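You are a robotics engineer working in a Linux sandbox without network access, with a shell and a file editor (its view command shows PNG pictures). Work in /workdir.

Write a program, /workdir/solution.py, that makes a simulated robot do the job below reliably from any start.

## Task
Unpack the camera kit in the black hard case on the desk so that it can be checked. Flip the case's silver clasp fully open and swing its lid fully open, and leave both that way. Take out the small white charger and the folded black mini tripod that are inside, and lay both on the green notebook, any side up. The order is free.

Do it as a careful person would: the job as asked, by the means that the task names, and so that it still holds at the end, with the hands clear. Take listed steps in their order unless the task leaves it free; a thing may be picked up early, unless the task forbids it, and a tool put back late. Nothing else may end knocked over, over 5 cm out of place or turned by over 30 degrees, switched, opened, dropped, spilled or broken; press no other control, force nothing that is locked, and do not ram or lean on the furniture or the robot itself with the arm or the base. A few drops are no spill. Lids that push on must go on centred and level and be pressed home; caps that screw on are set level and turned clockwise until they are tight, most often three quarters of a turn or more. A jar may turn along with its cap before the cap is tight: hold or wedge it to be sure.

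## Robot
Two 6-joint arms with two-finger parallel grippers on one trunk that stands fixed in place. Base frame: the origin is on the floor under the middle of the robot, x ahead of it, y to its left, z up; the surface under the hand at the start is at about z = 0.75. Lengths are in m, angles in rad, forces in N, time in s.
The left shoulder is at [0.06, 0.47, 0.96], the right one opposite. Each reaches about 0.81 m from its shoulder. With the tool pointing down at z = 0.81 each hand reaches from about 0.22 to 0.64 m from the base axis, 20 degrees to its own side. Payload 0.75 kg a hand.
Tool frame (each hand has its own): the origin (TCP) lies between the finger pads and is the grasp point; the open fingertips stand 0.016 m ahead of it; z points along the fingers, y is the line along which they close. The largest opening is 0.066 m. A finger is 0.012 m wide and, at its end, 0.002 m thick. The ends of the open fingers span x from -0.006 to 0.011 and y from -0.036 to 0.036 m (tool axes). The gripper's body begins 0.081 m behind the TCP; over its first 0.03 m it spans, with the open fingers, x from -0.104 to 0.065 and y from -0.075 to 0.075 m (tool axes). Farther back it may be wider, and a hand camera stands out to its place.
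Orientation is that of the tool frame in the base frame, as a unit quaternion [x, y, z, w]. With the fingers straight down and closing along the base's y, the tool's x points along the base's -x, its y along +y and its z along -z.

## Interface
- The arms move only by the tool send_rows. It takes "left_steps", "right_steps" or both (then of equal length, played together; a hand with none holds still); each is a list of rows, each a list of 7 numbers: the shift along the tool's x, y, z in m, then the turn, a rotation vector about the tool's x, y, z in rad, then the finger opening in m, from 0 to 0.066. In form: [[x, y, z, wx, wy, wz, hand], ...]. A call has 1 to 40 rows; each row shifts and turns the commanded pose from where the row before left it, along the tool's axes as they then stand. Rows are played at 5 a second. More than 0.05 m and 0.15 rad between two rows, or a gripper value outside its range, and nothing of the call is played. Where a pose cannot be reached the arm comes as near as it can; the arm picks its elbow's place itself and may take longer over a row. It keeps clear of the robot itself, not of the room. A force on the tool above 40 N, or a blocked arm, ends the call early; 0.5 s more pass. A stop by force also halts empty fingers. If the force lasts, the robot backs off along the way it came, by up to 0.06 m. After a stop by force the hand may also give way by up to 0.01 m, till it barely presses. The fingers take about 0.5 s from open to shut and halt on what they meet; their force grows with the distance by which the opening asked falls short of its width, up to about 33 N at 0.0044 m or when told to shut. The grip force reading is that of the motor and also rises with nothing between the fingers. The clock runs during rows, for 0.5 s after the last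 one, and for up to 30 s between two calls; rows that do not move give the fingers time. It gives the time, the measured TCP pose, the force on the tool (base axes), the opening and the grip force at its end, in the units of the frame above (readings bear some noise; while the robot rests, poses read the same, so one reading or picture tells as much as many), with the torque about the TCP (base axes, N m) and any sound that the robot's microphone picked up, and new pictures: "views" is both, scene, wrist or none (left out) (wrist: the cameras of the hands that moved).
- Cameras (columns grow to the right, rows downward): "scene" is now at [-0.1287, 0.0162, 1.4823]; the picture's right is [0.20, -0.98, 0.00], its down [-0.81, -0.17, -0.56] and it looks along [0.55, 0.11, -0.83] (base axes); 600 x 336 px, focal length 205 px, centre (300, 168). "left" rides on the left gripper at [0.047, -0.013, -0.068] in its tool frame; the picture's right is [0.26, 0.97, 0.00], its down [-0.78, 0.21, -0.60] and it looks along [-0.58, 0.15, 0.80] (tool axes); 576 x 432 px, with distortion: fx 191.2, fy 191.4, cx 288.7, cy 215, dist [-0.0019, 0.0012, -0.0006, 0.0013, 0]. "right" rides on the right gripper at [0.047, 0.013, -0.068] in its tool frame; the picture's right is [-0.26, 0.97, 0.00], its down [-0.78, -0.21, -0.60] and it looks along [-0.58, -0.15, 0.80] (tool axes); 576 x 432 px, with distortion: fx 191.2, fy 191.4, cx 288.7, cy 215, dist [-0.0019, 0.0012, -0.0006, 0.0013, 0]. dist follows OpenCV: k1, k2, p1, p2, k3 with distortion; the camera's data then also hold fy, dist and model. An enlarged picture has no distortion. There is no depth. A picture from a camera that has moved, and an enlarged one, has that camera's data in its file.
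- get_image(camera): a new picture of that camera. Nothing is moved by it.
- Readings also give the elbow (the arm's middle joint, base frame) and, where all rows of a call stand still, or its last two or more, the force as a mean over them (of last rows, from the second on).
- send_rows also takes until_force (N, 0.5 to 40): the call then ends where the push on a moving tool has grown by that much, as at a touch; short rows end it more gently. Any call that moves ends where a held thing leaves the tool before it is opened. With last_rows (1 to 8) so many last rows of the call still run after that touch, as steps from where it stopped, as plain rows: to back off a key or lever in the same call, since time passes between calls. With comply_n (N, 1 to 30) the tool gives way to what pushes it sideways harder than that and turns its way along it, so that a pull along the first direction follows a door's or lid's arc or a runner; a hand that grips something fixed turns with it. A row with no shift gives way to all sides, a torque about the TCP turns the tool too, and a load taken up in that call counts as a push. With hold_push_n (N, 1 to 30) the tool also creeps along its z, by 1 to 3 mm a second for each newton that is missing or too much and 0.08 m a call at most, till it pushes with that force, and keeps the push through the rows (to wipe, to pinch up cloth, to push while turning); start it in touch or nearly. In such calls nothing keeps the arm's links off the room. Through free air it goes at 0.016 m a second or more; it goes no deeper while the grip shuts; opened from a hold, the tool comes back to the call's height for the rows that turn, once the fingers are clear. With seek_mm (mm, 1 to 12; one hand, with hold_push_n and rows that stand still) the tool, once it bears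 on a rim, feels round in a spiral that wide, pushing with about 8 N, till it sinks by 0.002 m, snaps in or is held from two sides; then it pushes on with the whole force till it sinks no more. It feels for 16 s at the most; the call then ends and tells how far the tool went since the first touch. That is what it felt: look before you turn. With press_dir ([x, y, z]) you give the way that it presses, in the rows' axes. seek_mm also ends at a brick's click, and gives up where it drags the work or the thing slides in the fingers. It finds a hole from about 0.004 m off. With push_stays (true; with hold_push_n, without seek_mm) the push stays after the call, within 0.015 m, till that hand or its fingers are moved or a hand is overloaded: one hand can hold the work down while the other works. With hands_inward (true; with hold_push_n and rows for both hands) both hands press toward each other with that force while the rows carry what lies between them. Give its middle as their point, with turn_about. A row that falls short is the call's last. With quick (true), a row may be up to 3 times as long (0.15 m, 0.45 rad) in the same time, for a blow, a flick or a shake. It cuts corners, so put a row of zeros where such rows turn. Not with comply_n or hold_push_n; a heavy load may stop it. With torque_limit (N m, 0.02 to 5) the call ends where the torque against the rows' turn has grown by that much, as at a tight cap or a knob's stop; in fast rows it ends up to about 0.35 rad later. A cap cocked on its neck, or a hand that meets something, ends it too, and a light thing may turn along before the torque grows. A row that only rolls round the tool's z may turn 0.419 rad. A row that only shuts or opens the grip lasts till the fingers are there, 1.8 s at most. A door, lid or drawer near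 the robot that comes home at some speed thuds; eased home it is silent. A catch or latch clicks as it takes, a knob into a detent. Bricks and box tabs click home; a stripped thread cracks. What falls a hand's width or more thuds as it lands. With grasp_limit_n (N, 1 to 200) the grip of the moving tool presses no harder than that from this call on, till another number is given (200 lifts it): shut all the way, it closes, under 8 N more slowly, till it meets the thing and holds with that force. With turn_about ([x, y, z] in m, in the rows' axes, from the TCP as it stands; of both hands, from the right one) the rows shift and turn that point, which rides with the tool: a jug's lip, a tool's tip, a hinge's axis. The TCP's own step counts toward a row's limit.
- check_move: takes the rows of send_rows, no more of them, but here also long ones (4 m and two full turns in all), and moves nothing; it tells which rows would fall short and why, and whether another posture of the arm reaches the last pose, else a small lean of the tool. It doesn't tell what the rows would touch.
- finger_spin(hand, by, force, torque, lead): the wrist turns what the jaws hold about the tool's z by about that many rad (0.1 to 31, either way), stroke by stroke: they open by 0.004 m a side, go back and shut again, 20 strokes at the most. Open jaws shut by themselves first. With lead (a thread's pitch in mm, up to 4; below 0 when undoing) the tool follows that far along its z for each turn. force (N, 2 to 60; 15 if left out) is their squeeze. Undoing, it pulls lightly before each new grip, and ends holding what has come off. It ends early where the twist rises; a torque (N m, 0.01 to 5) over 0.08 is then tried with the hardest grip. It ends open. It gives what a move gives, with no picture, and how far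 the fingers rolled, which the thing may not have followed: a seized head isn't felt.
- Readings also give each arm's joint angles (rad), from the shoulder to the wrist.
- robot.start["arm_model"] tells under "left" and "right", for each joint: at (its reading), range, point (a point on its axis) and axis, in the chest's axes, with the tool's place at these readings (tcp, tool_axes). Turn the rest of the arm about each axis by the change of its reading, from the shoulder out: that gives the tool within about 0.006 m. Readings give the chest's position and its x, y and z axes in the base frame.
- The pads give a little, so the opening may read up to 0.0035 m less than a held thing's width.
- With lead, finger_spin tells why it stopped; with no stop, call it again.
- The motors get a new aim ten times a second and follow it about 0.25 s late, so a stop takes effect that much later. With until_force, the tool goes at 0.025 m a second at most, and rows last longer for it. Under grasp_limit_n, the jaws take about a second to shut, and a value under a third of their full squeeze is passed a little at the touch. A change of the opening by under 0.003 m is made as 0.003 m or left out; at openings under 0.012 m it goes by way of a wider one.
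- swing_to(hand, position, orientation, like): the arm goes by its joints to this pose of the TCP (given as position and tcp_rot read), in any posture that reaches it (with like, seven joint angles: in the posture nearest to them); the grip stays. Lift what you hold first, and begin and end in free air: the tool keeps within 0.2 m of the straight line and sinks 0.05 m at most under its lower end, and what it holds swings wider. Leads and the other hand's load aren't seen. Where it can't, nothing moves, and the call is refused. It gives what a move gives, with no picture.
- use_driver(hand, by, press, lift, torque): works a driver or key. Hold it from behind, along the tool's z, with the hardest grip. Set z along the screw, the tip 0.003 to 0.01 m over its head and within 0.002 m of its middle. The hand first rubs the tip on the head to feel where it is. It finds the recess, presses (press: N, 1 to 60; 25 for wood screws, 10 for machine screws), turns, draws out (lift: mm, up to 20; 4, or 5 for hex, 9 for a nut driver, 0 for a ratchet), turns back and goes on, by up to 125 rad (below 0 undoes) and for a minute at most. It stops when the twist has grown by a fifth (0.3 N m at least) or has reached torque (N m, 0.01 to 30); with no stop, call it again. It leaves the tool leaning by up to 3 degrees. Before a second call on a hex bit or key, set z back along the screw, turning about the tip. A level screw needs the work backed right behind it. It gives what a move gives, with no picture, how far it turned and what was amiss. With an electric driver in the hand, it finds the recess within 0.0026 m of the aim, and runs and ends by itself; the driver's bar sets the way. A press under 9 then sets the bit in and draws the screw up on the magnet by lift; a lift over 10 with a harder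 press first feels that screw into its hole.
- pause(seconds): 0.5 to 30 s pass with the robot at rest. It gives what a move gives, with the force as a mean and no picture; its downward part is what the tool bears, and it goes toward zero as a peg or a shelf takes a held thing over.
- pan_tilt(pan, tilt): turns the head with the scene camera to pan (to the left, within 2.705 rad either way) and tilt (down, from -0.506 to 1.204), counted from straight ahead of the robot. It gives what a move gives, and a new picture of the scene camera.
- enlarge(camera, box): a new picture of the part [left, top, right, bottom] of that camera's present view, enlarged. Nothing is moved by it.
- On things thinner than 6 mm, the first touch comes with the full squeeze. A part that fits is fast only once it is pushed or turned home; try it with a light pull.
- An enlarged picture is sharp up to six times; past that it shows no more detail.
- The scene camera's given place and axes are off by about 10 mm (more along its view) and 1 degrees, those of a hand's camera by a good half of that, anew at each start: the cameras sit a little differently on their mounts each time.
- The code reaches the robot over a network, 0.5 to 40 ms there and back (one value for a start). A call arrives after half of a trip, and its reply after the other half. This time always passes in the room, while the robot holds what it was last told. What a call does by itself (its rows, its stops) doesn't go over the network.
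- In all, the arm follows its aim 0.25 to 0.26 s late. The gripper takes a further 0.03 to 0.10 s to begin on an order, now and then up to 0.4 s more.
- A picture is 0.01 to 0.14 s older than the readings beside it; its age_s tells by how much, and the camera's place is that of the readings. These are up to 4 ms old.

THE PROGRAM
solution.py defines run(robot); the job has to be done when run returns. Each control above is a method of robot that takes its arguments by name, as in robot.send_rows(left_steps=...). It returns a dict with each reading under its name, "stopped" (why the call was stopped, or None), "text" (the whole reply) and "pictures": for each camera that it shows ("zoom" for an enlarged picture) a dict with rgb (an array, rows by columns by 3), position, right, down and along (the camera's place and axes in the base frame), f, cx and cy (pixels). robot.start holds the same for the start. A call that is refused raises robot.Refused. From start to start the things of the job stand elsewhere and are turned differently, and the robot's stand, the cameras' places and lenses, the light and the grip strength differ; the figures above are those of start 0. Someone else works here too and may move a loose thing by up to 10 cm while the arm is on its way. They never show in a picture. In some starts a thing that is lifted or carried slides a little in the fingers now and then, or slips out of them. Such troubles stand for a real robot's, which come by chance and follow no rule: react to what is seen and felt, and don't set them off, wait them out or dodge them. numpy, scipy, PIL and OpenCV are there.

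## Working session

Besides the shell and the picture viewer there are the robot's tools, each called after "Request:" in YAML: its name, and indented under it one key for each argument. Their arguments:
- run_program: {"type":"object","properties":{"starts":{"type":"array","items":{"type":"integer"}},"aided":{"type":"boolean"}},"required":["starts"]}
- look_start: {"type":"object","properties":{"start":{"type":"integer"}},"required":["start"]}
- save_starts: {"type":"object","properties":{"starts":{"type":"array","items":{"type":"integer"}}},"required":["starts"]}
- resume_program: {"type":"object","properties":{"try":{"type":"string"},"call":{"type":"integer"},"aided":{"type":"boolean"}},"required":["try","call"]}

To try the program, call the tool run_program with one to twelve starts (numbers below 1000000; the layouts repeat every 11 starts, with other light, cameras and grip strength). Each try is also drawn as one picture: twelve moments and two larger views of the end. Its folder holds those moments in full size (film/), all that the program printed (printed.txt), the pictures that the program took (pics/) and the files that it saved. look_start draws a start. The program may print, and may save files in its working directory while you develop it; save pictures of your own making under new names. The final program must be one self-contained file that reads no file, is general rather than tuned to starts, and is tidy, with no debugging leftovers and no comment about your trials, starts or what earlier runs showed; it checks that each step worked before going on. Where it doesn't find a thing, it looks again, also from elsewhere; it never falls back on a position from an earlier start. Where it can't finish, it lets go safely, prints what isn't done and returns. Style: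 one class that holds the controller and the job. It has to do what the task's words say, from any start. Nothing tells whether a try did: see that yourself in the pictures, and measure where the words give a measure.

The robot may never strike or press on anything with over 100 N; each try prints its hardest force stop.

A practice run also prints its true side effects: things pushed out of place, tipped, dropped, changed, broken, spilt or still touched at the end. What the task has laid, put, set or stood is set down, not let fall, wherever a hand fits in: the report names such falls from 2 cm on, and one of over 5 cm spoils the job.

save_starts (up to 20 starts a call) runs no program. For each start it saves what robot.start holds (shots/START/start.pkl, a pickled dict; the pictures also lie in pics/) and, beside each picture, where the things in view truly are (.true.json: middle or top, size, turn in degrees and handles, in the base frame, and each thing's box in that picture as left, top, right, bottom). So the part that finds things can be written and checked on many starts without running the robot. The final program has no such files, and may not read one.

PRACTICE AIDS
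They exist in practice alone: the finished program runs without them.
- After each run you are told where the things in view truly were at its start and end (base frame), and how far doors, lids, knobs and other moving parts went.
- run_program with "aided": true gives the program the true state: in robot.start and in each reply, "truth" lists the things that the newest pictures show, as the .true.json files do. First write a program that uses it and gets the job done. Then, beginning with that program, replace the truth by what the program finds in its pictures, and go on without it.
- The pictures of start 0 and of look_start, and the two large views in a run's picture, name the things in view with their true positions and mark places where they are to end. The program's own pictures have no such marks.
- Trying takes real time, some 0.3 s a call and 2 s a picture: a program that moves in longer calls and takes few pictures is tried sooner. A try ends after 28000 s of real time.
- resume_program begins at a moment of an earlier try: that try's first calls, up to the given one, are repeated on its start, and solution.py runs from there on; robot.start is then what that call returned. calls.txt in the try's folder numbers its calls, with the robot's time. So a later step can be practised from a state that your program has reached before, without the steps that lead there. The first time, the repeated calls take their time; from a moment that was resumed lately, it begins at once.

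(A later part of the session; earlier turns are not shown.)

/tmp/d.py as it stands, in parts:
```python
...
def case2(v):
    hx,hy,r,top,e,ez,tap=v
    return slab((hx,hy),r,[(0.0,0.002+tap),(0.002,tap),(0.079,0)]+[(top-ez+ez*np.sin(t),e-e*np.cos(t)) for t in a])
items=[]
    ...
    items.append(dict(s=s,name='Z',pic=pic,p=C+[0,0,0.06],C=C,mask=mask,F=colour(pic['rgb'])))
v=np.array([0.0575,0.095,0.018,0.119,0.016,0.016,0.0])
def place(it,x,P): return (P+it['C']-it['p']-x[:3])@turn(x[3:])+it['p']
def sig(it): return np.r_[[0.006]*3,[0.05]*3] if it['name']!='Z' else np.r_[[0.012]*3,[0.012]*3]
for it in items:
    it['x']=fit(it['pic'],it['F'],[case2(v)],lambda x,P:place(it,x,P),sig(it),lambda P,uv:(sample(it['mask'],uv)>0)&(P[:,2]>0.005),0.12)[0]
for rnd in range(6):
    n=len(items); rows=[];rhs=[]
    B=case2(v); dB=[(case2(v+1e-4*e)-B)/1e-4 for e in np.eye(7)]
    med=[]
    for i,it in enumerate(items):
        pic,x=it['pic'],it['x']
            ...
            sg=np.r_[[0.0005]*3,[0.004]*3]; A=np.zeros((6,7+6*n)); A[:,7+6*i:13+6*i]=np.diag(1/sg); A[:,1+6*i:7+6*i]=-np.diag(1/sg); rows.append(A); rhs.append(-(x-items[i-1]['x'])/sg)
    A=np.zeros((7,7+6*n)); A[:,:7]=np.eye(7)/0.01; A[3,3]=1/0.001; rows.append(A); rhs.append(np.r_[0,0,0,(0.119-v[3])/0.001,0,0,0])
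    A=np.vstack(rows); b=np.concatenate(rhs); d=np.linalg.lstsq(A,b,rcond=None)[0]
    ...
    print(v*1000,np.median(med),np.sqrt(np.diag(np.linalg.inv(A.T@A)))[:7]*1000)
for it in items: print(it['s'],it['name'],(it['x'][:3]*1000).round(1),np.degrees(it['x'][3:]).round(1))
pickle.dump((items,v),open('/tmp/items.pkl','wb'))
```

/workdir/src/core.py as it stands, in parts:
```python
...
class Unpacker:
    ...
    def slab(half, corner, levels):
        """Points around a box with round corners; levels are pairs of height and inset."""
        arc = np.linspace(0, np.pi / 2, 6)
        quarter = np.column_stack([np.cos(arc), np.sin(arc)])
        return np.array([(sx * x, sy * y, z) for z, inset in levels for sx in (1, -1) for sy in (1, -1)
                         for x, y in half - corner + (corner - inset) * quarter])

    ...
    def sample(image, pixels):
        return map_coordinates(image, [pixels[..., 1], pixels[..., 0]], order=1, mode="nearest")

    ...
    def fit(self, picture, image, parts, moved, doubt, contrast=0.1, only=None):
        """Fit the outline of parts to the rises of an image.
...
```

View /workdir/viz/m.png

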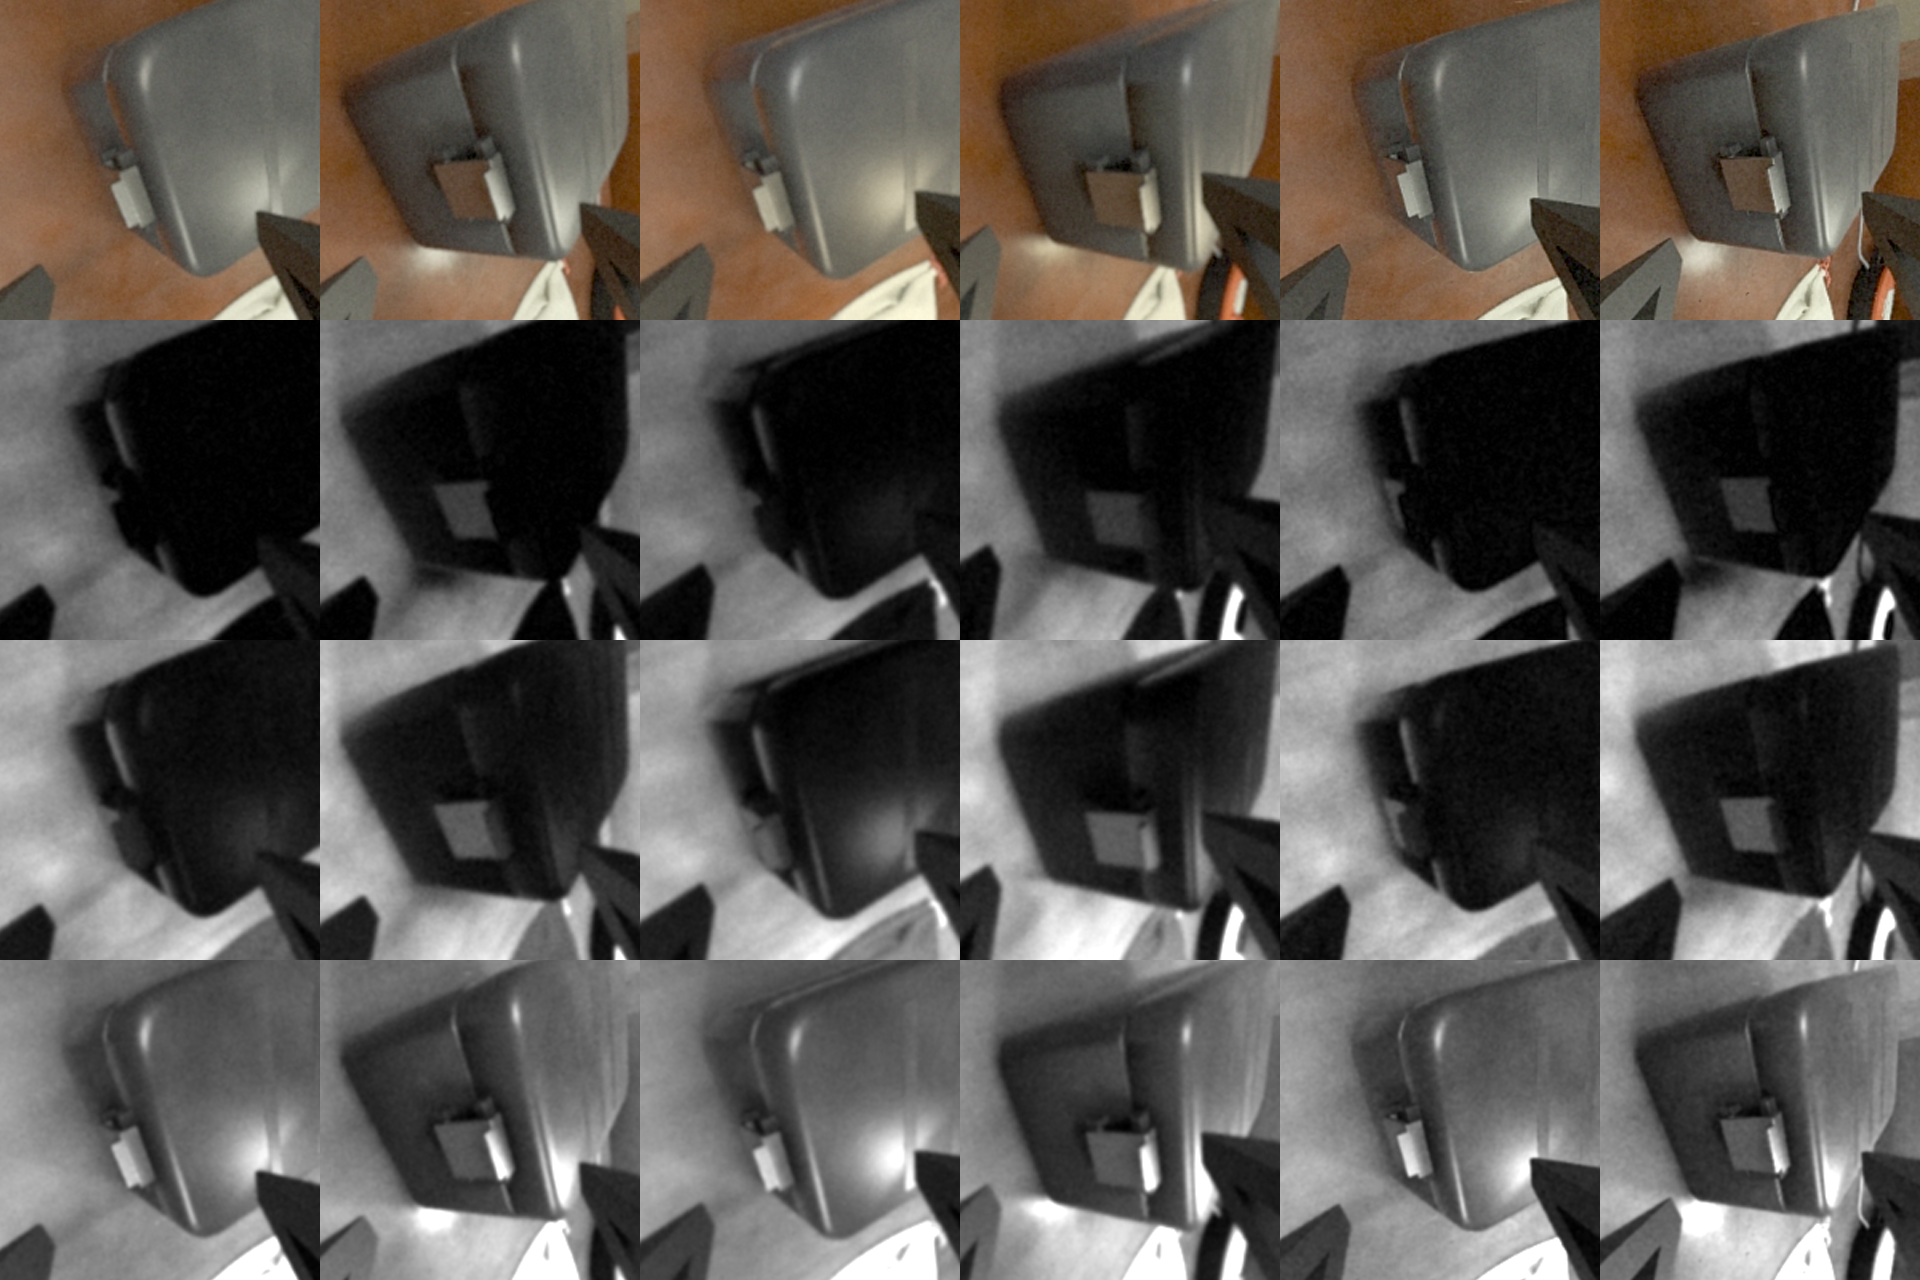

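```bash
cd /workdir; python - <<'E'
s=open('/tmp/d.py').read()
s=s.replace("""    hx,hy,r,top,e,ez,tap=v
    return slab((hx,hy),r,[(0.0,0.002+tap),(0.002,tap),(0.079,0)]+[(top-ez+ez*np.sin(t),e-e*np.cos(t)) for t in a])""","""    hx,hy,r,top,e,bz,bi=v
    return slab((hx,hy),r,[(bz-bz*np.sin(t),bi-bi*np.cos(t)) for t in a]+[(top-e+e*np.sin(t),e-e*np.cos(t)) for t in a])""")
s=s.replace("v=np.array([0.0575,0.095,0.018,0.119,0.016,0.016,0.0])","v=np.array([0.0573,0.0947,0.019,0.105,0.0075,0.015,0.012])").replace("&(P[:,2]>0.005)","").replace("(0.119-v[3])/0.001","(0.105-v[3])/0.001")
s+='''
print()
for it in items:
    if it['name'][0]!='R': continue
    x,q,sd,_=fit(it['pic'],it['F'],[case2(v)],lambda x,P:place(it,x,P),sig(it),lambda P,uv:(sample(it['mask'],uv)>0),0.12)
    print(it['s'],it['name'],'joint',(it['x'][:3]*1000).round(1),'single-joint',((x-it['x'])[:3]*1000).round(1),np.degrees((x-it['x'])[3:]).round(1),'%.2f'%q)
'''
s=s.replace("for it in items: print(it['s'],it['name'],(it['x'][:3]*1000).round(1),np.degrees(it['x'][3:]).round(1))","for it in items:\n    if it['name'] in('L2','Z'): print(it['s'],it['name'],(it['x'][:3]*1000).round(1),np.degrees(it['x'][3:]).round(1))")
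open('/tmp/d2.py','w').write(s)
E
python /tmp/d2.py
```

```text
[ 57.197  94.644  19.023 105.709   7.026  17.962  11.03 ] 0.20931566506624222 [0.167 0.269 0.171 0.814 0.502 1.578 1.941]
[ 57.194  94.689  19.067 105.623   6.625  19.967   8.858] 0.22168982028961182 [0.166 0.268 0.17  0.801 0.502 1.769 2.066]
[ 57.194  94.686  19.056 105.486   6.473  20.95    8.29 ] 0.22456932812929153 [0.164 0.264 0.168 0.773 0.486 1.627 1.098]
[ 57.178  94.672  19.058 105.429   6.439  22.588   7.89 ] 0.21972811967134476 [0.164 0.265 0.168 0.783 0.49  1.82  0.948]
[ 57.156  94.645  19.063 105.52    6.432  24.44    7.652] 0.21864036470651627 [0.164 0.266 0.168 0.785 0.491 2.049 0.968]
[ 57.144  94.626  19.074 105.591   6.446  26.251   7.409] 0.2156456559896469 [0.164 0.265 0.168 0.769 0.493 2.078 0.954]
0 L2 [ 4.9  6.6 -2.6] [ 4.4 -1.1 -3.6]
0 Z [  4.9   4.8 -13.8] [-0.4 -0.3  0.3]
1 L2 [ 0.9  6.4 -1.1] [ 1.6  2.7 -0. ]
1 Z [19.8 -1.4 -3.2] [0.7 0.1 1. ]
3 L2 [-1.1  0.5  0.5] [-0.6  2.1  1.1]
3 Z [ 8.4 16.4 -4.8] [-0.3  0.1  0.3]
5 L2 [-1.9 -5.1 -1.1] [-0.5 -2.3  1.5]
5 Z [-12.6  13.9  13.9] [0.5 0.8 1.5]

0 R0 joint [-0.3  1.2 -1.3] single-joint [-0.3 -0.2  0.6] [-0.1 -0.3  0.1] 0.84
0 R1 joint [-0.4  1.3 -1.5] single-joint [-0.3  0.5 -0.2] [ 0.  -0.2 -0. ] 0.84
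0 R2 joint [-0.5  1.3 -1.4] single-joint [ 0.3 -2.1  0.7] [-0.1  0.7  0. ] 0.77
0 R3 joint [-1.4  3.7 -1.8] single-joint [0.1 0.4 0.8] [-0.3 -0.1  0. ] 0.87
0 R4 joint [-1.6  3.6 -1.8] single-joint [ 0.3  0.2 -1. ] [ 0.3 -0.   0.3] 0.78
0 R5 joint [-1.7  3.4 -1.8] single-joint [ 0.1 -0.6  1.4] [-0.3 -0.1  0. ] 0.84
1 R0 joint [ 0.6 -1.  -0.8] single-joint [-0.5  0.7  0.4] [-0.2 -0.1 -0.1] 0.83
1 R1 joint [ 0.6 -1.1 -0.7] single-joint [-0.5 -0.1 -0.4] [ 0.1 -0.3 -0.1] 0.82
1 R2 joint [ 0.7 -1.  -0.7] single-joint [0.1 0.  0.1] [-0.   0.3 -0.1] 0.75
1 R3 joint [0.  2.3 1. ] single-joint [-0.2  0.2  0.5] [-0.2 -0.  -0.1] 0.84
1 R4 joint [0.1 2.3 1. ] single-joint [-0.   0.2 -0.9] [ 0.3 -0.   0. ] 0.85
1 R5 joint [0.1 2.2 1. ] single-joint [-0.  -0.1  0.3] [-0.1  0.1 -0. ] 0.79
3 R0 joint [-9.   7.5 -0.7] single-joint [ 7.1 -3.4 -2.7] [0.7 2.8 0.1] 0.76
3 R1 joint [-9.7  7.8 -0.4] single-joint [ 2.9 -0.3 -1. ] [0.3 0.7 0.6] 0.83
3 R2 joint [-10.2   7.7  -0.5] single-joint [ 2.  -3.5 -1.4] [0.7 0.7 0.4] 0.74
3 R3 joint [-11.9   3.1 -11.9] single-joint [ 3.  -1.8  5.5] [-0.8  3.   0.6] 0.68
3 R4 joint [-12.1   3.  -12. ] single-joint [ 3.1 -1.4  1. ] [-0.2  0.5  1.8] 0.64
3 R5 joint [-12.3   3.  -12.1] single-joint [ 0.1 -0.7  3.7] [-0.8  0.8 -0. ] 0.65
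5 R0 joint [-1.4  1.8  1.6] single-joint [ 0.8 -0.7  0.2] [-0.   0.3 -0. ] 0.85
5 R1 joint [-1.4  2.   1.6] single-joint [-0.1 -0.2 -0.6] [ 0.2 -0.1 -0. ] 0.85
5 R2 joint [-1.4  2.   1.7] single-joint [ 0.  -0.3 -0.4] [ 0.1  0.1 -0. ] 0.78
5 R3 joint [-1.2  4.5  2.4] single-joint [-0.  -0.3  0.2] [-0.   0.  -0.1] 0.88
5 R4 joint [-1.3  4.5  2.5] single-joint [ 0.   0.3 -1.3] [ 0.4  0.1 -0. ] 0.86
5 R5 joint [-1.2  4.4  2.5] single-joint [ 0.1 -0.6  0.5] [-0.1  0.2 -0. ] 0.83
```

```bash
cd /workdir; ls; ls runs | tail -20; wc -l src/*.py; cat src/core.py
```

```text
pics
runs
shots
solution.py
src
start0
tools
viz
002_start0
003_start6
004_start0
005_start0
006_start0
007_start0
008_start0
009_start6
010_start0
010_start1
010_start3
010_start5
011_start1
012_start1
  540 src/core.py
   79 src/dev.py
  619 total
"""Open the camera case and lay its charger and tripod on the green notebook."""
import cv2
import numpy as np
from scipy.ndimage import map_coordinates
from scipy.spatial.transform import Rotation

HANDS = ("left", "right")
X, Y, Z = np.eye(3)
DESK = 0.75

# The gripper, in tool axes.
WIDE = 0.066
TIP = np.array([0.0026, 0.0, 0.016])
PARK = {"left": np.array([0.27, 0.42, 1.10]), "right": np.array([0.27, -0.42, 1.10])}
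# Reading minus command of each joint at rest, after a move down and up its range.
JOINT_LAG = np.array([[2, 28, 0, 6, 0, 4, 0], [-2, -8, 0, -6, 0, -2, 0]]) / 1000

# The case, in its own axes: origin under its middle, y from the clasp to the hinge.
HALF = np.array([0.0573, 0.0947])
CORNER = 0.019
RIM, TOP = 0.079, 0.105
HINGE = np.array([0.0, 0.096, RIM])
PIVOT = np.array([0.0, -0.100, 0.063])
LID_OPEN, CLASP_OPEN = 115, 100


def turn(vector):
    return Rotation.from_rotvec(vector).as_matrix()


def spin(axis, degrees):
    return turn(axis * np.radians(degrees))


def rotvec(matrix):
    return Rotation.from_matrix(matrix).as_rotvec()


def frame(along, closing):
    """Tool axes for fingers that point along one direction and close along another."""
    return np.column_stack([np.cross(closing, along), closing, along])


DOWN = frame(-Z, Y)


class Unpacker:
    """Controller of both arms and the job of unpacking the case."""

    def __init__(self, robot):
        self.robot = robot
        self.state = robot.start
        self.chest = np.array(robot.start["chest position"])
        self.arm = {hand: {key: np.array(value, float) for key, value in robot.start["arm_model"][hand].items()}
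                    for hand in HANDS}
        self.goal = {hand: self.joints(hand) for hand in HANDS}
        self.aim = {hand: self.reading(hand) for hand in HANDS}
        self.lag = {hand: JOINT_LAG.copy() for hand in HANDS}
        self.way = {hand: np.full(7, 0.5) for hand in HANDS}
        self.grip = {hand: WIDE for hand in HANDS}
        self.mount = {}
        self.shift = {hand: np.zeros(3) for hand in HANDS}
        self.twist = {hand: np.eye(3) for hand in HANDS}
        self.doubt = {hand: np.diag([0.012] * 3 + [0.045] * 3) ** 2 for hand in HANDS}
        self.sighted = {hand: self.reading(hand) for hand in HANDS}
        self.scene = None
        self.case = None
        self.lid = 0
        self.clasp = 0

    # ------------------------------------------------------------------ arms

    def joints(self, hand):
        return np.array(self.state[hand + "_joint angles"])

    def reading(self, hand):
        return np.array(self.state[hand + "_position"]), Rotation.from_quat(self.state[hand + "_tcp_rot"]).as_matrix()

    def pose(self, hand):
        """Where the tool really is: its reading, corrected by what its camera saw."""
        place, axes = self.reading(hand)
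        return place + self.shift[hand], self.twist[hand] @ axes

    def forward(self, hand, joints):
        """Tool place, tool axes and Jacobian at these joint angles."""
        arm = self.arm[hand]
        axes, origin, points, lines = np.eye(3), self.chest, [], []
        for point, axis, step in zip(arm["point"], arm["axis"], turn(arm["axis"] * (joints - arm["at"])[:, None])):
            points.append(axes @ point + origin)
            lines.append(axes @ axis)
            origin = origin + axes @ (point - step @ point)
            axes = axes @ step
        place = axes @ arm["tcp"] + origin
        jacobian = np.vstack([np.cross(lines, place - np.array(points)).T, np.transpose(lines)])
        return place, Rotation.from_matrix(axes @ arm["tool_axes"].T).as_matrix(), jacobian

    def inverse(self, hand, place, axes, joints):
        """Joint angles near the given ones that read as this pose, or None."""
        low, high = self.arm[hand]["range"].T
        weight = np.array([1, 1, 1, 0.2, 0.2, 0.2])
        for _ in range(25):
            now, now_axes, jacobian = self.forward(hand, joints)
            miss = np.r_[place - now, rotvec(axes @ now_axes.T)] * weight
            if np.abs(miss).max() < 5e-5:
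                return joints
            jacobian = jacobian * weight[:, None]
            step = jacobian.T @ np.linalg.solve(jacobian @ jacobian.T + 1e-5 * np.eye(6), miss)
            joints = np.clip(joints + step * min(1, 0.5 / np.abs(step).max()), low + 0.06 * (high > low),
                             high - 0.03 * (high > low))
        return None

    def plan(self, hand, poses, step=0.035):
        """Joint angles along straight lines through real tool poses, or None if out of reach."""
        joints, path = self.goal[hand], []
        place, axes, _ = self.forward(hand, joints)
        for to_place, to_axes in poses:
            to_place, to_axes = to_place - self.shift[hand], self.twist[hand].T @ to_axes
            swing = rotvec(to_axes @ axes.T)
            count = int(max(np.linalg.norm(to_place - place), np.linalg.norm(swing) / 3.5) / step) + 1
            for part in np.arange(1, count + 1) / count:
                joints = self.inverse(hand, place + part * (to_place - place), turn(part * swing) @ axes, joints)
                if joints is None:
                    return None
                path.append(joints)
            place, axes = to_place, to_axes
        return path

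    def drive(self, hand, path, rest=2, **options):
        """Play a joint path, leading each joint by its friction. Returns whether it ran through."""
        rows = []
        for joints in path:
            way = self.way[hand] = np.clip(self.way[hand] + (joints - self.goal[hand]) / 0.002, 0, 1)
            self.goal[hand] = joints
            place, axes, _ = self.forward(hand, joints - (1 - way) * self.lag[hand][0] - way * self.lag[hand][1])
            last, last_axes = self.aim[hand]
            swing = rotvec(last_axes.T @ axes)
            count = int(max(np.linalg.norm(place - last) / 0.048, np.linalg.norm(swing) / 0.145)) + 1
            for part in np.arange(count) / count:
                step = (last_axes @ turn(part * swing)).T @ (place - last) / count
                rows.append([*step.tolist(), *(swing / count).tolist(), self.grip[hand]])
            self.aim[hand] = place, axes
        rows += [[0.0] * 6 + [self.grip[hand]]] * rest
        for first in range(0, len(rows), 40):
            self.state = self.robot.send_rows(**{hand + "_steps": rows[first:first + 40]}, views="none", **options)
            if self.state["stopped"] or "out of reach" in self.state["text"]:
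                self.goal[hand], self.aim[hand] = self.joints(hand), self.reading(hand)
                return False
        return True

    def move(self, hand, poses, step=0.035, settle=2):
        """Go through real tool poses; in free air, settle onto the last one."""
        path = self.plan(hand, poses, step)
        if path is None:
            raise RuntimeError(f"a pose is out of the {hand} arm's reach")
        if not self.drive(hand, path):
            return False
        for left in range(settle, 0, -1):
            miss = self.joints(hand) - path[-1]
            if np.linalg.norm(self.forward(hand, path[-1])[2][:3] @ miss) < 0.0015:
                break
            off = np.abs(miss) > 0.0015
            self.lag[hand] += 0.8 * np.clip(miss, -0.012, 0.012) * off * [1 - self.way[hand], self.way[hand]]
            self.goal[hand] = np.where(off, self.joints(hand), path[-1])
            if not self.drive(hand, path[-1:], rest=3):
                return False
        return True

    def set_grip(self, hand, opening, **options):
        self.grip[hand] = float(opening)
        self.drive(hand, [], rest=4, **options)

    def park(self, hand):
        """Lift the hand and swing it aside, out of the head camera's view of the desk."""
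        place, axes = self.pose(hand)
        if place[2] < 1.03:
            self.move(hand, [(np.r_[place[:2], 0] * 0.6 + PARK[hand] * [0.4, 0.4, 0] + 1.08 * Z, axes)], settle=0)
        joints = self.inverse(hand, PARK[hand], DOWN, self.arm[hand]["at"])
        self.state = self.robot.swing_to(hand=hand, position=PARK[hand].tolist(), like=joints.tolist(),
                                         orientation=Rotation.from_matrix(DOWN).as_quat().tolist())
        self.goal[hand], self.aim[hand] = self.joints(hand), (PARK[hand], DOWN)
        self.lag[hand] = JOINT_LAG.copy()

    # ---------------------------------------------------------------- shapes

    @staticmethod
    def slab(half, corner, levels):
        """Points around a box with round corners; levels are pairs of height and inset."""
        arc = np.linspace(0, np.pi / 2, 6)
        quarter = np.column_stack([np.cos(arc), np.sin(arc)])
        return np.array([(sx * x, sy * y, z) for z, inset in levels for sx in (1, -1) for sy in (1, -1)
                         for x, y in half - corner + (corner - inset) * quarter])

    @staticmethod
    def fingers(opening, length):
        """Corner points of the last stretch of both fingers, in tool axes."""
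        tip = np.array([(x, y, 16) for x in (-2.2, 7.4) for y in (0, 1.7)]) / 1000
        root = np.array([(x, y, -19) for x in (-14.6, 14.4) for y in (3.4, 17.6)]) / 1000
        finger = np.vstack([tip, tip + (root - tip) * length / 0.035]) + Y * opening / 2
        return [finger, finger * [1, -1, 1]]

    def on_case(self, points):
        """From the case's axes to the base frame."""
        return np.asarray(points) @ turn(Z * self.case[2]).T + [*self.case[:2], DESK]

    def at_case(self, tip, axes):
        """The tool pose that puts the fingertips at a point and attitude given in the case's axes."""
        axes = turn(Z * self.case[2]) @ axes
        return self.on_case(tip) - axes @ TIP, axes

    def case_parts(self, lid, clasp):
        """Body, lid and clasp as convex point sets in the base frame, at these angles."""
        body = self.slab(HALF, CORNER, [(0, 0.004), (0.004, 0), (RIM, 0)])
        edge = [(TOP - 0.0075 * (1 - np.sin(a)), 0.0075 * (1 - np.cos(a))) for a in np.linspace(0, np.pi / 2, 4)]
        cover = (self.slab(HALF, CORNER, [(RIM, 0)] + edge) - HINGE) @ spin(X, -lid).T + HINGE
        plate = np.array([(x, y, z) for x in (-0.013, 0.013)
                          for y, z in ((-0.004, -0.002), (0.002, -0.002), (0.004, 0.027), (-0.009, 0.027))])
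        return [self.on_case(part) for part in (body, cover, plate @ spin(X, clasp).T + PIVOT)]

    # --------------------------------------------------------------- pictures

    @staticmethod
    def project(picture, points):
        offset = np.asarray(points) - picture["position"]
        depth = np.maximum(offset @ picture["along"], 0.004)
        x, y = offset @ picture["right"] / depth, offset @ picture["down"] / depth
        k1, k2, p1, p2 = picture.get("dist", np.zeros(4))[:4]
        u, v = np.clip(x, -1.6, 1.6), np.clip(y, -1.6, 1.6)
        r2 = u * u + v * v
        gain = 1 + k1 * r2 + k2 * r2 * r2
        x, y = x * gain + 2 * p1 * u * v + p2 * (r2 + 2 * u * u), y * gain + 2 * p2 * u * v + p1 * (r2 + 2 * v * v)
        return np.stack([picture["cx"] + picture["f"] * x, picture["cy"] + picture.get("fy", picture["f"]) * y], -1) - 0.5

    @staticmethod
    def sample(image, pixels):
        return map_coordinates(image, [pixels[..., 1], pixels[..., 0]], order=1, mode="nearest")

    @staticmethod
    def colourfulness(picture):
        """Low on the black case and its silver clasp, high on the desk and on all that lies there."""
        rgb = cv2.GaussianBlur(picture["rgb"].astype(np.float32), (0, 0), 0.8)
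        light = rgb.mean(2)
        level = np.percentile(light, 70) + 1
        return (np.abs(rgb[..., 0] - rgb[..., 1]) + 0.3 * np.maximum(0, light - 1.5 * level)) / level

    def free_pixels(self, picture, blockers=()):
        """Mask of the picture without its border and without what the given convex things cover."""
        free = np.zeros(picture["rgb"].shape[:2], np.uint8)
        free[1:-1, 1:-1] = 1
        for points in blockers:
            cv2.fillConvexPoly(free, cv2.convexHull(self.project(picture, points).astype(np.int32)), 0)
        return cv2.erode(free, np.ones((9, 9), np.uint8))

    def hand_view(self, hand):
        """A new picture of a hand's camera, placed by the corrected pose of the hand."""
        picture = dict(self.robot.get_image(camera=hand)["pictures"][hand])
        place, axes = self.pose(hand)
        picture.update({key: axes @ vector for key, vector in self.mount[hand].items()})
        picture["position"] = picture["position"] + place
        fingers = self.fingers(self.state[hand + "_opening"], 0.06)
        picture["free"] = self.free_pixels(picture, [finger @ axes.T + place for finger in fingers])
        return picture

    def head_view(self, point, span):
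        """An enlarged picture of the head camera, span metres high around a point."""
        height, width = self.scene["rgb"].shape[:2]
        half = np.array([width / height, 1]) * self.scene["f"] * span / 2 / np.linalg.norm(point - self.scene["position"])
        middle = np.clip(self.project(self.scene, point), half, [width, height] - half)
        picture = dict(self.robot.enlarge(camera="scene", box=np.r_[middle - half, middle + half].tolist())
                       ["pictures"]["zoom"])
        picture["free"] = self.free_pixels(picture)
        return picture

    def top_view(self, picture, xs, ys, z):
        """The picture laid onto a level plane: rows run along xs, columns along ys."""
        grid = np.stack(np.broadcast_arrays(xs[:, None], ys[None], z), -1)
        pixels = self.project(picture, grid).astype(np.float32)
        return cv2.remap(picture["rgb"], pixels[..., 0], pixels[..., 1], cv2.INTER_LINEAR).astype(np.float32)

    def outline(self, picture, parts, only=None):
        """Points on the joint outline of convex parts, with the outward direction in the picture."""
        flat = [self.project(picture, part[:, :3]).astype(np.float32) for part in parts]
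        hulls = [cv2.convexHull(pixels, returnPoints=False)[:, 0] for pixels in flat]
        points, normals = [], []
        for index in range(len(parts)) if only is None else only:
            ring = np.append(hulls[index], hulls[index][0])
            sides = np.diff(flat[index][ring], axis=0).astype(float)
            run = np.append(0, np.cumsum(np.linalg.norm(sides, axis=1)))
            at = np.arange(0, run[-1], max(3, run[-1] / 400))
            side = np.searchsorted(run, at, side="right") - 1
            share = ((at - run[side]) / np.diff(run)[side])[:, None]
            point = parts[index][ring[side]] * (1 - share) + parts[index][ring[side + 1]] * share
            normal = sides[side][:, ::-1] * [1, -1] / np.diff(run)[side, None]
            beyond = self.project(picture, point[:, :3]) + 2 * normal
            keep = self.sample(picture["free"], beyond) > 0
            for other in set(range(len(parts))) - {index}:
                keep &= [cv2.pointPolygonTest(flat[other][hulls[other]], pixel, False) < 0 for pixel in beyond.tolist()]
            points.append(point[keep])
            normals.append(normal[keep])
        return np.vstack(points), np.vstack(normals)

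    def edges(self, image, pixels, normals, reach):
        """Distance to, and height of, the steepest rise along each normal."""
        steps = np.arange(-reach - 1, reach + 1.1, 0.5)
        profile = self.sample(image, pixels[:, None] + steps[:, None] * normals[:, None])
        rise, steps = profile[:, 4:] - profile[:, :-4], steps[2:-2]
        peak = np.clip(np.argmax(rise * (1 - 0.4 * (steps / reach) ** 2), axis=1), 1, len(steps) - 2)
        before, top, after = (rise[np.arange(len(peak)), peak + k] for k in (-1, 0, 1))
        return steps[peak] + 0.25 * np.clip((before - after) / np.minimum(before - 2 * top + after, -1e-6), -2, 2), top

    def fit(self, picture, image, parts, moved, doubt, contrast=0.1, only=None):
        """Fit the outline of parts to the rises of an image.

        moved(x, points) displaces points by the unknowns x, whose covariance is doubt.
        Returns x, its new covariance and the share of the outline that the image confirms.
        """
        root = np.linalg.cholesky(doubt)
        size = len(root)

        def linearise(z):
            placed = [np.hstack([moved(root @ (z + 0.01 * unit), part) for unit in np.eye(size + 1, size, -1)])
                      for part in parts]
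            points, normals = self.outline(picture, placed, only)
            pixels = self.project(picture, points.reshape(len(points), size + 1, 3))
            return pixels[:, 0], normals, 100 * (pixels[:, 1:] - pixels[:, :1])

        best = -np.inf, np.zeros(size), doubt, 0.0
        pixels, normals, slopes = linearise(np.zeros(size))
        if len(pixels) < 20:
            return best[1:]
        few = slice(None, None, len(pixels) // 80 + 1)
        draws = 1.2 * np.random.default_rng(0).normal(size=(5000, size))
        tried = pixels[few] + np.einsum("pji,tj->tpi", slopes[few], draws)
        smooth = cv2.GaussianBlur(image, (0, 0), 2.0)
        rise = self.sample(smooth, tried + 3 * normals[few]) - self.sample(smooth, tried - 3 * normals[few])
        for z in draws[np.argsort(-np.clip(rise, -0.5 * contrast, 2 * contrast).mean(1))[:4]]:
            for reach in (8, 6, 4, 3, 2):
                pixels, normals, slopes = linearise(z)
                if len(pixels) < 20:
                    break
                distance, height = self.edges(image, pixels, normals, reach)
                across, trust = np.einsum("pi,pji->pj", normals, slopes), np.clip(height / contrast, 0, 1)
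                step = np.zeros(size)
                for _ in range(5):
                    weight = 0.25 * trust / (1 + ((distance - across @ step) / (0.3 * reach)) ** 2) ** 2
                    sureness = across.T @ (across * weight[:, None]) + np.eye(size)
                    step = np.linalg.solve(sureness, across.T @ (weight * distance) - z)
                z = z + step
            else:
                share = np.mean(trust * (np.abs(distance - across @ step) < 1.3))
                if share - 0.003 * z @ z > best[0]:
                    best = share - 0.003 * z @ z, root @ z, root @ np.linalg.inv(sureness) @ root.T, share
        return best[1:]

    def support(self, picture, image, parts, only):
        """The share of some parts' outline that lies on an edge in the picture."""
        points, normals = self.outline(picture, parts, only)
        if len(points) < 8:
            return 0.0
        distance, height = self.edges(image, self.project(picture, points), normals, 4)
        return float(np.mean(np.clip(height / 0.1, 0, 1) * np.exp(-(distance / 2.5) ** 2)))

    # ---------------------------------------------------------------- finding

    def calibrate(self, hand):
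        """Find how the camera sits on its hand from where it sees the open fingers."""
        picture = dict(self.robot.get_image(camera=hand)["pictures"][hand])
        place, axes = self.reading(hand)
        mount = {key: axes.T @ picture[key] for key in ("right", "down", "along")}
        mount["position"] = axes.T @ (picture["position"] - place)
        picture.update(mount)
        opening = self.state[hand + "_opening"]
        roots = [np.vstack([finger[4:], longer[4:]])
                 for finger, longer in zip(self.fingers(opening, 0.028), self.fingers(opening, 0.05))]
        picture["free"] = self.free_pixels(picture, roots)
        rgb = picture["rgb"].astype(np.float32)
        image = cv2.GaussianBlur(np.log(12 + rgb.max(2) + np.abs(rgb[..., 0] - rgb[..., 1])), (0, 0), 0.8)
        offset, _, share = self.fit(picture, image, self.fingers(opening, 0.04), lambda x, points: points - x,
                                    np.eye(3) * 0.0045 ** 2, contrast=0.3)
        mount["position"] = mount["position"] + offset
        self.mount[hand] = mount
        return share > 0.6

    def aim_head(self, pan):
        self.state = self.robot.pan_tilt(pan=pan, tilt=0.95)
        self.scene = self.state["pictures"]["scene"]

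    def search_case(self):
        """Look for a colourless dark patch of the case's size with coloured desk around it."""
        self.scene = self.robot.get_image(camera="scene")["pictures"]["scene"]
        xs, ys = np.arange(0.08, 0.8, 0.005), np.arange(-0.5, 0.7, 0.005)
        rgb = self.top_view(self.scene, xs, ys, DESK + TOP / 2)
        light = rgb.mean(2)
        plain = (np.abs(rgb[..., 0] - rgb[..., 1]) < 0.25 * light + 3) & (light > 0) & (light < 2 * np.median(light))
        inner, ring, outer = (cv2.boxFilter(plain.astype(np.float32), -1, (n, n), normalize=False) for n in (31, 41, 49))
        score = inner / 31 ** 2 - (outer - ring) / (49 ** 2 - 41 ** 2)
        row, column = np.unravel_index(score.argmax(), score.shape)
        self.case = np.array([xs[row], ys[column], 0.0])
        return score.max() > 0.4

    def track_case(self, spread):
        """Refine the case's place from an enlarged head picture; returns the confirmed share."""
        for span, doubt in ((0.45, [spread, spread, 12 * spread, 0.012]), (0.3, [0.003, 0.003, 0.03, 0.015])):
            middle = self.on_case([0, 0.03 * (self.lid > 0), 0.06])
            picture = self.head_view(middle, span + 0.1 * (self.lid > 0))
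            ray = (middle - picture["position"]) / np.linalg.norm(middle - picture["position"])
            foot = self.on_case([0, 0, 0])
            x, _, share = self.fit(picture, self.colourfulness(picture), self.case_parts(self.lid, self.clasp),
                                   lambda x, points: (points - foot) @ turn(Z * x[2]).T + foot + x[3] * ray + [*x[:2], 0],
                                   np.diag(doubt) ** 2, only=(0, 1))
            if share < 0.35:
                break
            self.case = self.case + x[:3]
        return share

    def find_case(self):
        """Find the case near where it was, else anywhere on the desk, turning the head if need be."""
        if self.case is not None and self.track_case(0.008) > 0.5:
            return
        for pan in (None, 0.35, -0.35):
            if pan is not None:
                self.aim_head(pan)
            if self.search_case() and self.track_case(0.02) > 0.5:
                return
        raise RuntimeError("the case is not to be seen")

    def register(self, hand, slid=0.001):
        """Correct the hand's pose by its camera's view of the case. Returns the picture, or None."""
        picture = self.hand_view(hand)
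        place, axes = self.pose(hand)
        before, before_axes = self.sighted[hand]
        change = np.linalg.norm(rotvec(axes @ before_axes.T)) + np.linalg.norm(place - before)
        drift = min(change, 0.7) * np.array([0.009] * 3 + [0.06] * 3) + [slid, slid, 0.001, 0.005, 0.005, 5 * slid]
        x, doubt, share = self.fit(picture, self.colourfulness(picture), self.case_parts(self.lid, self.clasp),
                                   lambda x, points: (points - place - x[:3]) @ turn(x[3:]) + place,
                                   self.doubt[hand] + np.diag(drift ** 2), only=(0, 1))
        if share < 0.45:
            return None
        self.shift[hand], self.twist[hand] = self.shift[hand] + x[:3], turn(x[3:]) @ self.twist[hand]
        self.doubt[hand], self.sighted[hand] = doubt, self.pose(hand)
        picture.update({key: turn(x[3:]) @ picture[key] for key in ("right", "down", "along")})
        picture["position"] = place + x[:3] + turn(x[3:]) @ (picture["position"] - place)
        return picture

    def sight(self, hand, tip, axes, slid=0.001):
        """Bring the fingertips to a viewpoint by the case and register there."""
        self.move(hand, [self.at_case(tip, axes)], settle=1)
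        return self.register(hand, slid)

    def clasp_angle(self, picture):
        image = self.colourfulness(picture)
        angles = np.arange(0, CLASP_OPEN + 1, 5)
        return angles[np.argmax([self.support(picture, image, self.case_parts(self.lid, a), [2]) for a in angles])]

    # ---------------------------------------------------------- clasp and lid

    def flip_clasp(self, depth):
        """Press the fingertips on the clasp's top and draw it outward until it snaps free."""
        axes = spin(X, 30) @ DOWN
        top = PIVOT + [0, -0.0065, 0.028]
        self.move("right", [self.at_case(top + [0, 0, 0.012], axes)])
        strokes = [[0, 0, -depth], [0, -0.008, -depth - 0.004], [0, -0.018, -depth - 0.008]]
        self.move("right", [self.at_case(top + stroke, axes) for stroke in strokes], step=0.003, settle=0)
        self.move("right", [self.at_case(top + [0, -0.02, 0.02], axes)], step=0.01, settle=0)

    def fold_clasp(self, depth):
        """Push the freed clasp down to its stop."""
        axes = spin(X, 30) @ DOWN
        self.move("right", [self.at_case(PIVOT + [0, -0.013, 0.04], axes)])
        strokes = [[0, -0.016, 0.015], [0, -0.018, -depth]]
        self.move("right", [self.at_case(PIVOT + stroke, axes) for stroke in strokes], step=0.004, settle=0)
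        self.move("right", [self.at_case(PIVOT + [0, -0.018, 0.04], axes)], step=0.01, settle=0)

    def view_clasp(self):
        """Look at the clasp from above with the right hand; returns its angle."""
        axes = spin(X, 30) @ DOWN
        for _ in range(3):
            picture = self.sight("right", PIVOT + [0.01, -0.02, 0.085], axes, slid=0.008)
            if picture is not None:
                self.clasp = self.clasp_angle(picture)
                return self.clasp
            self.park("right")
            self.find_case()
        raise RuntimeError("the right hand does not see the case")

    def open_clasp(self):
        self.set_grip("right", 0)
        self.move("right", [self.at_case(PIVOT + [0, -0.06, 0.17], spin(X, 30) @ DOWN)], settle=0)
        self.find_case()
        self.view_clasp()
        self.flip_clasp(0.009)
        self.view_clasp()
        self.fold_clasp(0.008)
        self.view_clasp()

    def lift_lid(self, angle):
        """Put the right fingertips under the lid's lip and raise it along its arc."""
        axes = spin(X, 60) @ DOWN
        under = np.array([0, -HALF[1], RIM - 0.004])
        self.sight("right", under + [0.01, -0.03, 0.07], axes)
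        self.sight("right", under + [0, -0.03, 0.008], axes)
        self.move("right", [self.at_case(under + [0, -0.014, 0.001], axes)])
        self.move("right", [self.at_case(under + [0, 0.001, 0], axes)], step=0.004, settle=0)
        arc = [self.at_case(HINGE + spin(X, -a) @ (under - HINGE + Y * (0.001 + 0.004 * a / angle)), axes)
               for a in np.linspace(0, angle, 12)]
        self.move("right", arc, step=0.008, settle=0)

    def fork(self, angle, depth):
        """The left hand's pose with the lid's near side between its open fingers."""
        lid = spin(X, -angle)
        along = lid @ spin(Z, 35) @ X
        return self.at_case(HINGE + lid @ [-HALF[0], -0.14, (TOP - RIM) / 2] + depth * along, frame(along, lid @ Z))

    def open_lid(self):
        self.sight("left", [0.0, 0, 0.17], DOWN)
        place, axes = self.fork(32, -0.05)
        self.move("left", [(place + [0, 0.06, 0.13], axes)], settle=0)
        self.lift_lid(33)
        self.move("left", [self.fork(32, -0.05)])
        self.register("right")
        self.move("left", [self.fork(32, 0.035)], step=0.012, settle=0)
        self.move("left", [self.fork(a, 0.035) for a in (38, 44, 50)], step=0.01, settle=0)
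        place, axes = self.pose("right")
        self.move("right", [(place + [0, -0.08, 0], axes)], settle=0)
        self.park("right")
        self.move("left", [self.fork(a, 0.035) for a in range(54, 125, 5)], step=0.008, settle=0)
        self.move("left", [self.fork(116, 0.035), self.fork(116, -0.05)], step=0.012, settle=0)
        self.lid = LID_OPEN

    def work(self):
        for hand in HANDS:
            self.park(hand)
            self.calibrate(hand)
        self.aim_head(0.0)
        self.find_case()
        self.open_clasp()
        self.open_lid()


def run(robot):
    Unpacker(robot).work()
```

```bash
cd /workdir; cat src/dev.py; ls tools; cat tools/mont.py
```

```text
import pickle, sys
np.set_printoptions(suppress=True, linewidth=200, precision=1)


class Dev(Unpacker):
    n = 0
    keep = []

    def truth(self, r):
        t = {t['name']: t for t in r.get('truth', [])}
        return t

    def tell(self, what):
        r = self.robot.enlarge(camera='scene', box=[200, 100, 400, 212])
        t = self.truth(r)
        print('##', what, 't', self.state['time'], [(k, v.get('now'), v['centre'], v.get('yaw')) for k, v in t.items() if 'case' in k or 'char' in k or 'mini' in k])

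    def draw(self, picture, parts, name, only=None, image=None):
        im = (255 * (picture['rgb'] / 255) ** 0.7).astype(np.uint8)
        pts, nor = self.outline(picture, parts, only)
        for u, v in self.project(picture, pts):
            cv2.circle(im, (int(round(u)), int(round(v))), 0, (0, 255, 255), -1)
        Dev.n += 1
        cv2.putText(im, name, (4, 28), 0, 0.5, (255, 255, 0))
        cv2.imwrite(f'v{Dev.n:03d}.jpg', im[..., ::-1])

    def fit(self, picture, image, parts, moved, doubt, contrast=0.1, only=None):
        x, d, share = super().fit(picture, image, parts, moved, doubt, contrast, only)
        who = sys._getframe(1).f_code.co_name
        print(f'  v{Dev.n+1:03d}', who, 'x', x * 1000, 'sd', np.sqrt(np.diag(d)) * 1000, 'share %.2f' % share)
        self.draw(picture, [moved(x, p) for p in parts], f'{Dev.n+1} {who} {share:.2f}')
        return x, d, share

    def register(self, hand, slid=0.001):
        p = super().register(hand, slid)
        print('   ', hand, 'shift', self.shift[hand] * 1000, 'twist', np.degrees(rotvec(self.twist[hand])))
        self.keep.append((hand, p, self.case.copy(), self.lid, self.clasp, self.pose(hand)))
        return p

    def clasp_angle(self, picture):
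        image = self.colourfulness(picture)
        print('   clasp', [int(100 * self.support(picture, image, self.case_parts(self.lid, a), [2])) for a in range(0, 101, 5)])
        a = super().clasp_angle(picture)
        self.tell(f'clasp seen {a}')
        return a

    def move(self, hand, poses, step=0.035, settle=2):
        ok = super().move(hand, poses, step, settle)
        p, R = self.pose(hand)
        s = [l for l in self.state['text'].split('\n') if 'sound' in l or 'hear' in l]
        print('  ', sys._getframe(1).f_code.co_name, hand, 'err', (p - poses[-1][0]) * 1000, 'F', self.state[hand + '_force'], 'q5 %.2f' % self.joints(hand)[5], '' if ok else self.state['text'][:200], s or '')
        return ok

    def lift_lid(self, angle):
        super().lift_lid(angle)
        self.tell('lifted')

    def work(self):
        try:
            super().work()
            self.tell('open')
            self.park('left')
            self.find_case()
            print('case', self.case * 1000)
            for tip, axes in (([0.02, 0, 0.20], DOWN), ([0.03, -0.01, 0.12], DOWN), ([0, -0.05, 0.12], spin(Z, -90) @ DOWN)):
                self.sight('left', np.array(tip), axes)
            r = self.robot.get_image(camera='left')
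            self.keep.append(('truth', r.get('truth')))
            for t in r.get('truth', []):
                if 'char' in t['name'] or 'tripod' in t['name']: print(t)
            self.park('left')
        finally:
            pickle.dump(self.keep, open('data.pkl', 'wb'))


def run(robot):
    Dev(robot).work()
base.py
cam.py
core0.py
kin.py
mont.py
truths.py
vis.py
import sys
from PIL import Image, ImageDraw
def mont(out, files, cols=3, scale=1.0):
    ims=[Image.open(f).convert('RGB') for f in files]
    w=int(max(i.width for i in ims)*scale); h=int(max(i.height for i in ims)*scale)
    rows=(len(ims)+cols-1)//cols
    W=Image.new('RGB',(w*cols,h*rows))
    for k,(i,f) in enumerate(zip(ims,files)):
        i=i.resize((int(i.width*scale),int(i.height*scale)),Image.LANCZOS)
        ImageDraw.Draw(i).text((3,3),'/'.join(f.split('/')[-3:]).replace('/pics',''),fill=(255,255,0))
        W.paste(i,((k%cols)*w,(k//cols)*h))
    W.save(out)
if __name__=='__main__':
    mont(sys.argv[1],sys.argv[4:],int(sys.argv[2]),float(sys.argv[3]))
```

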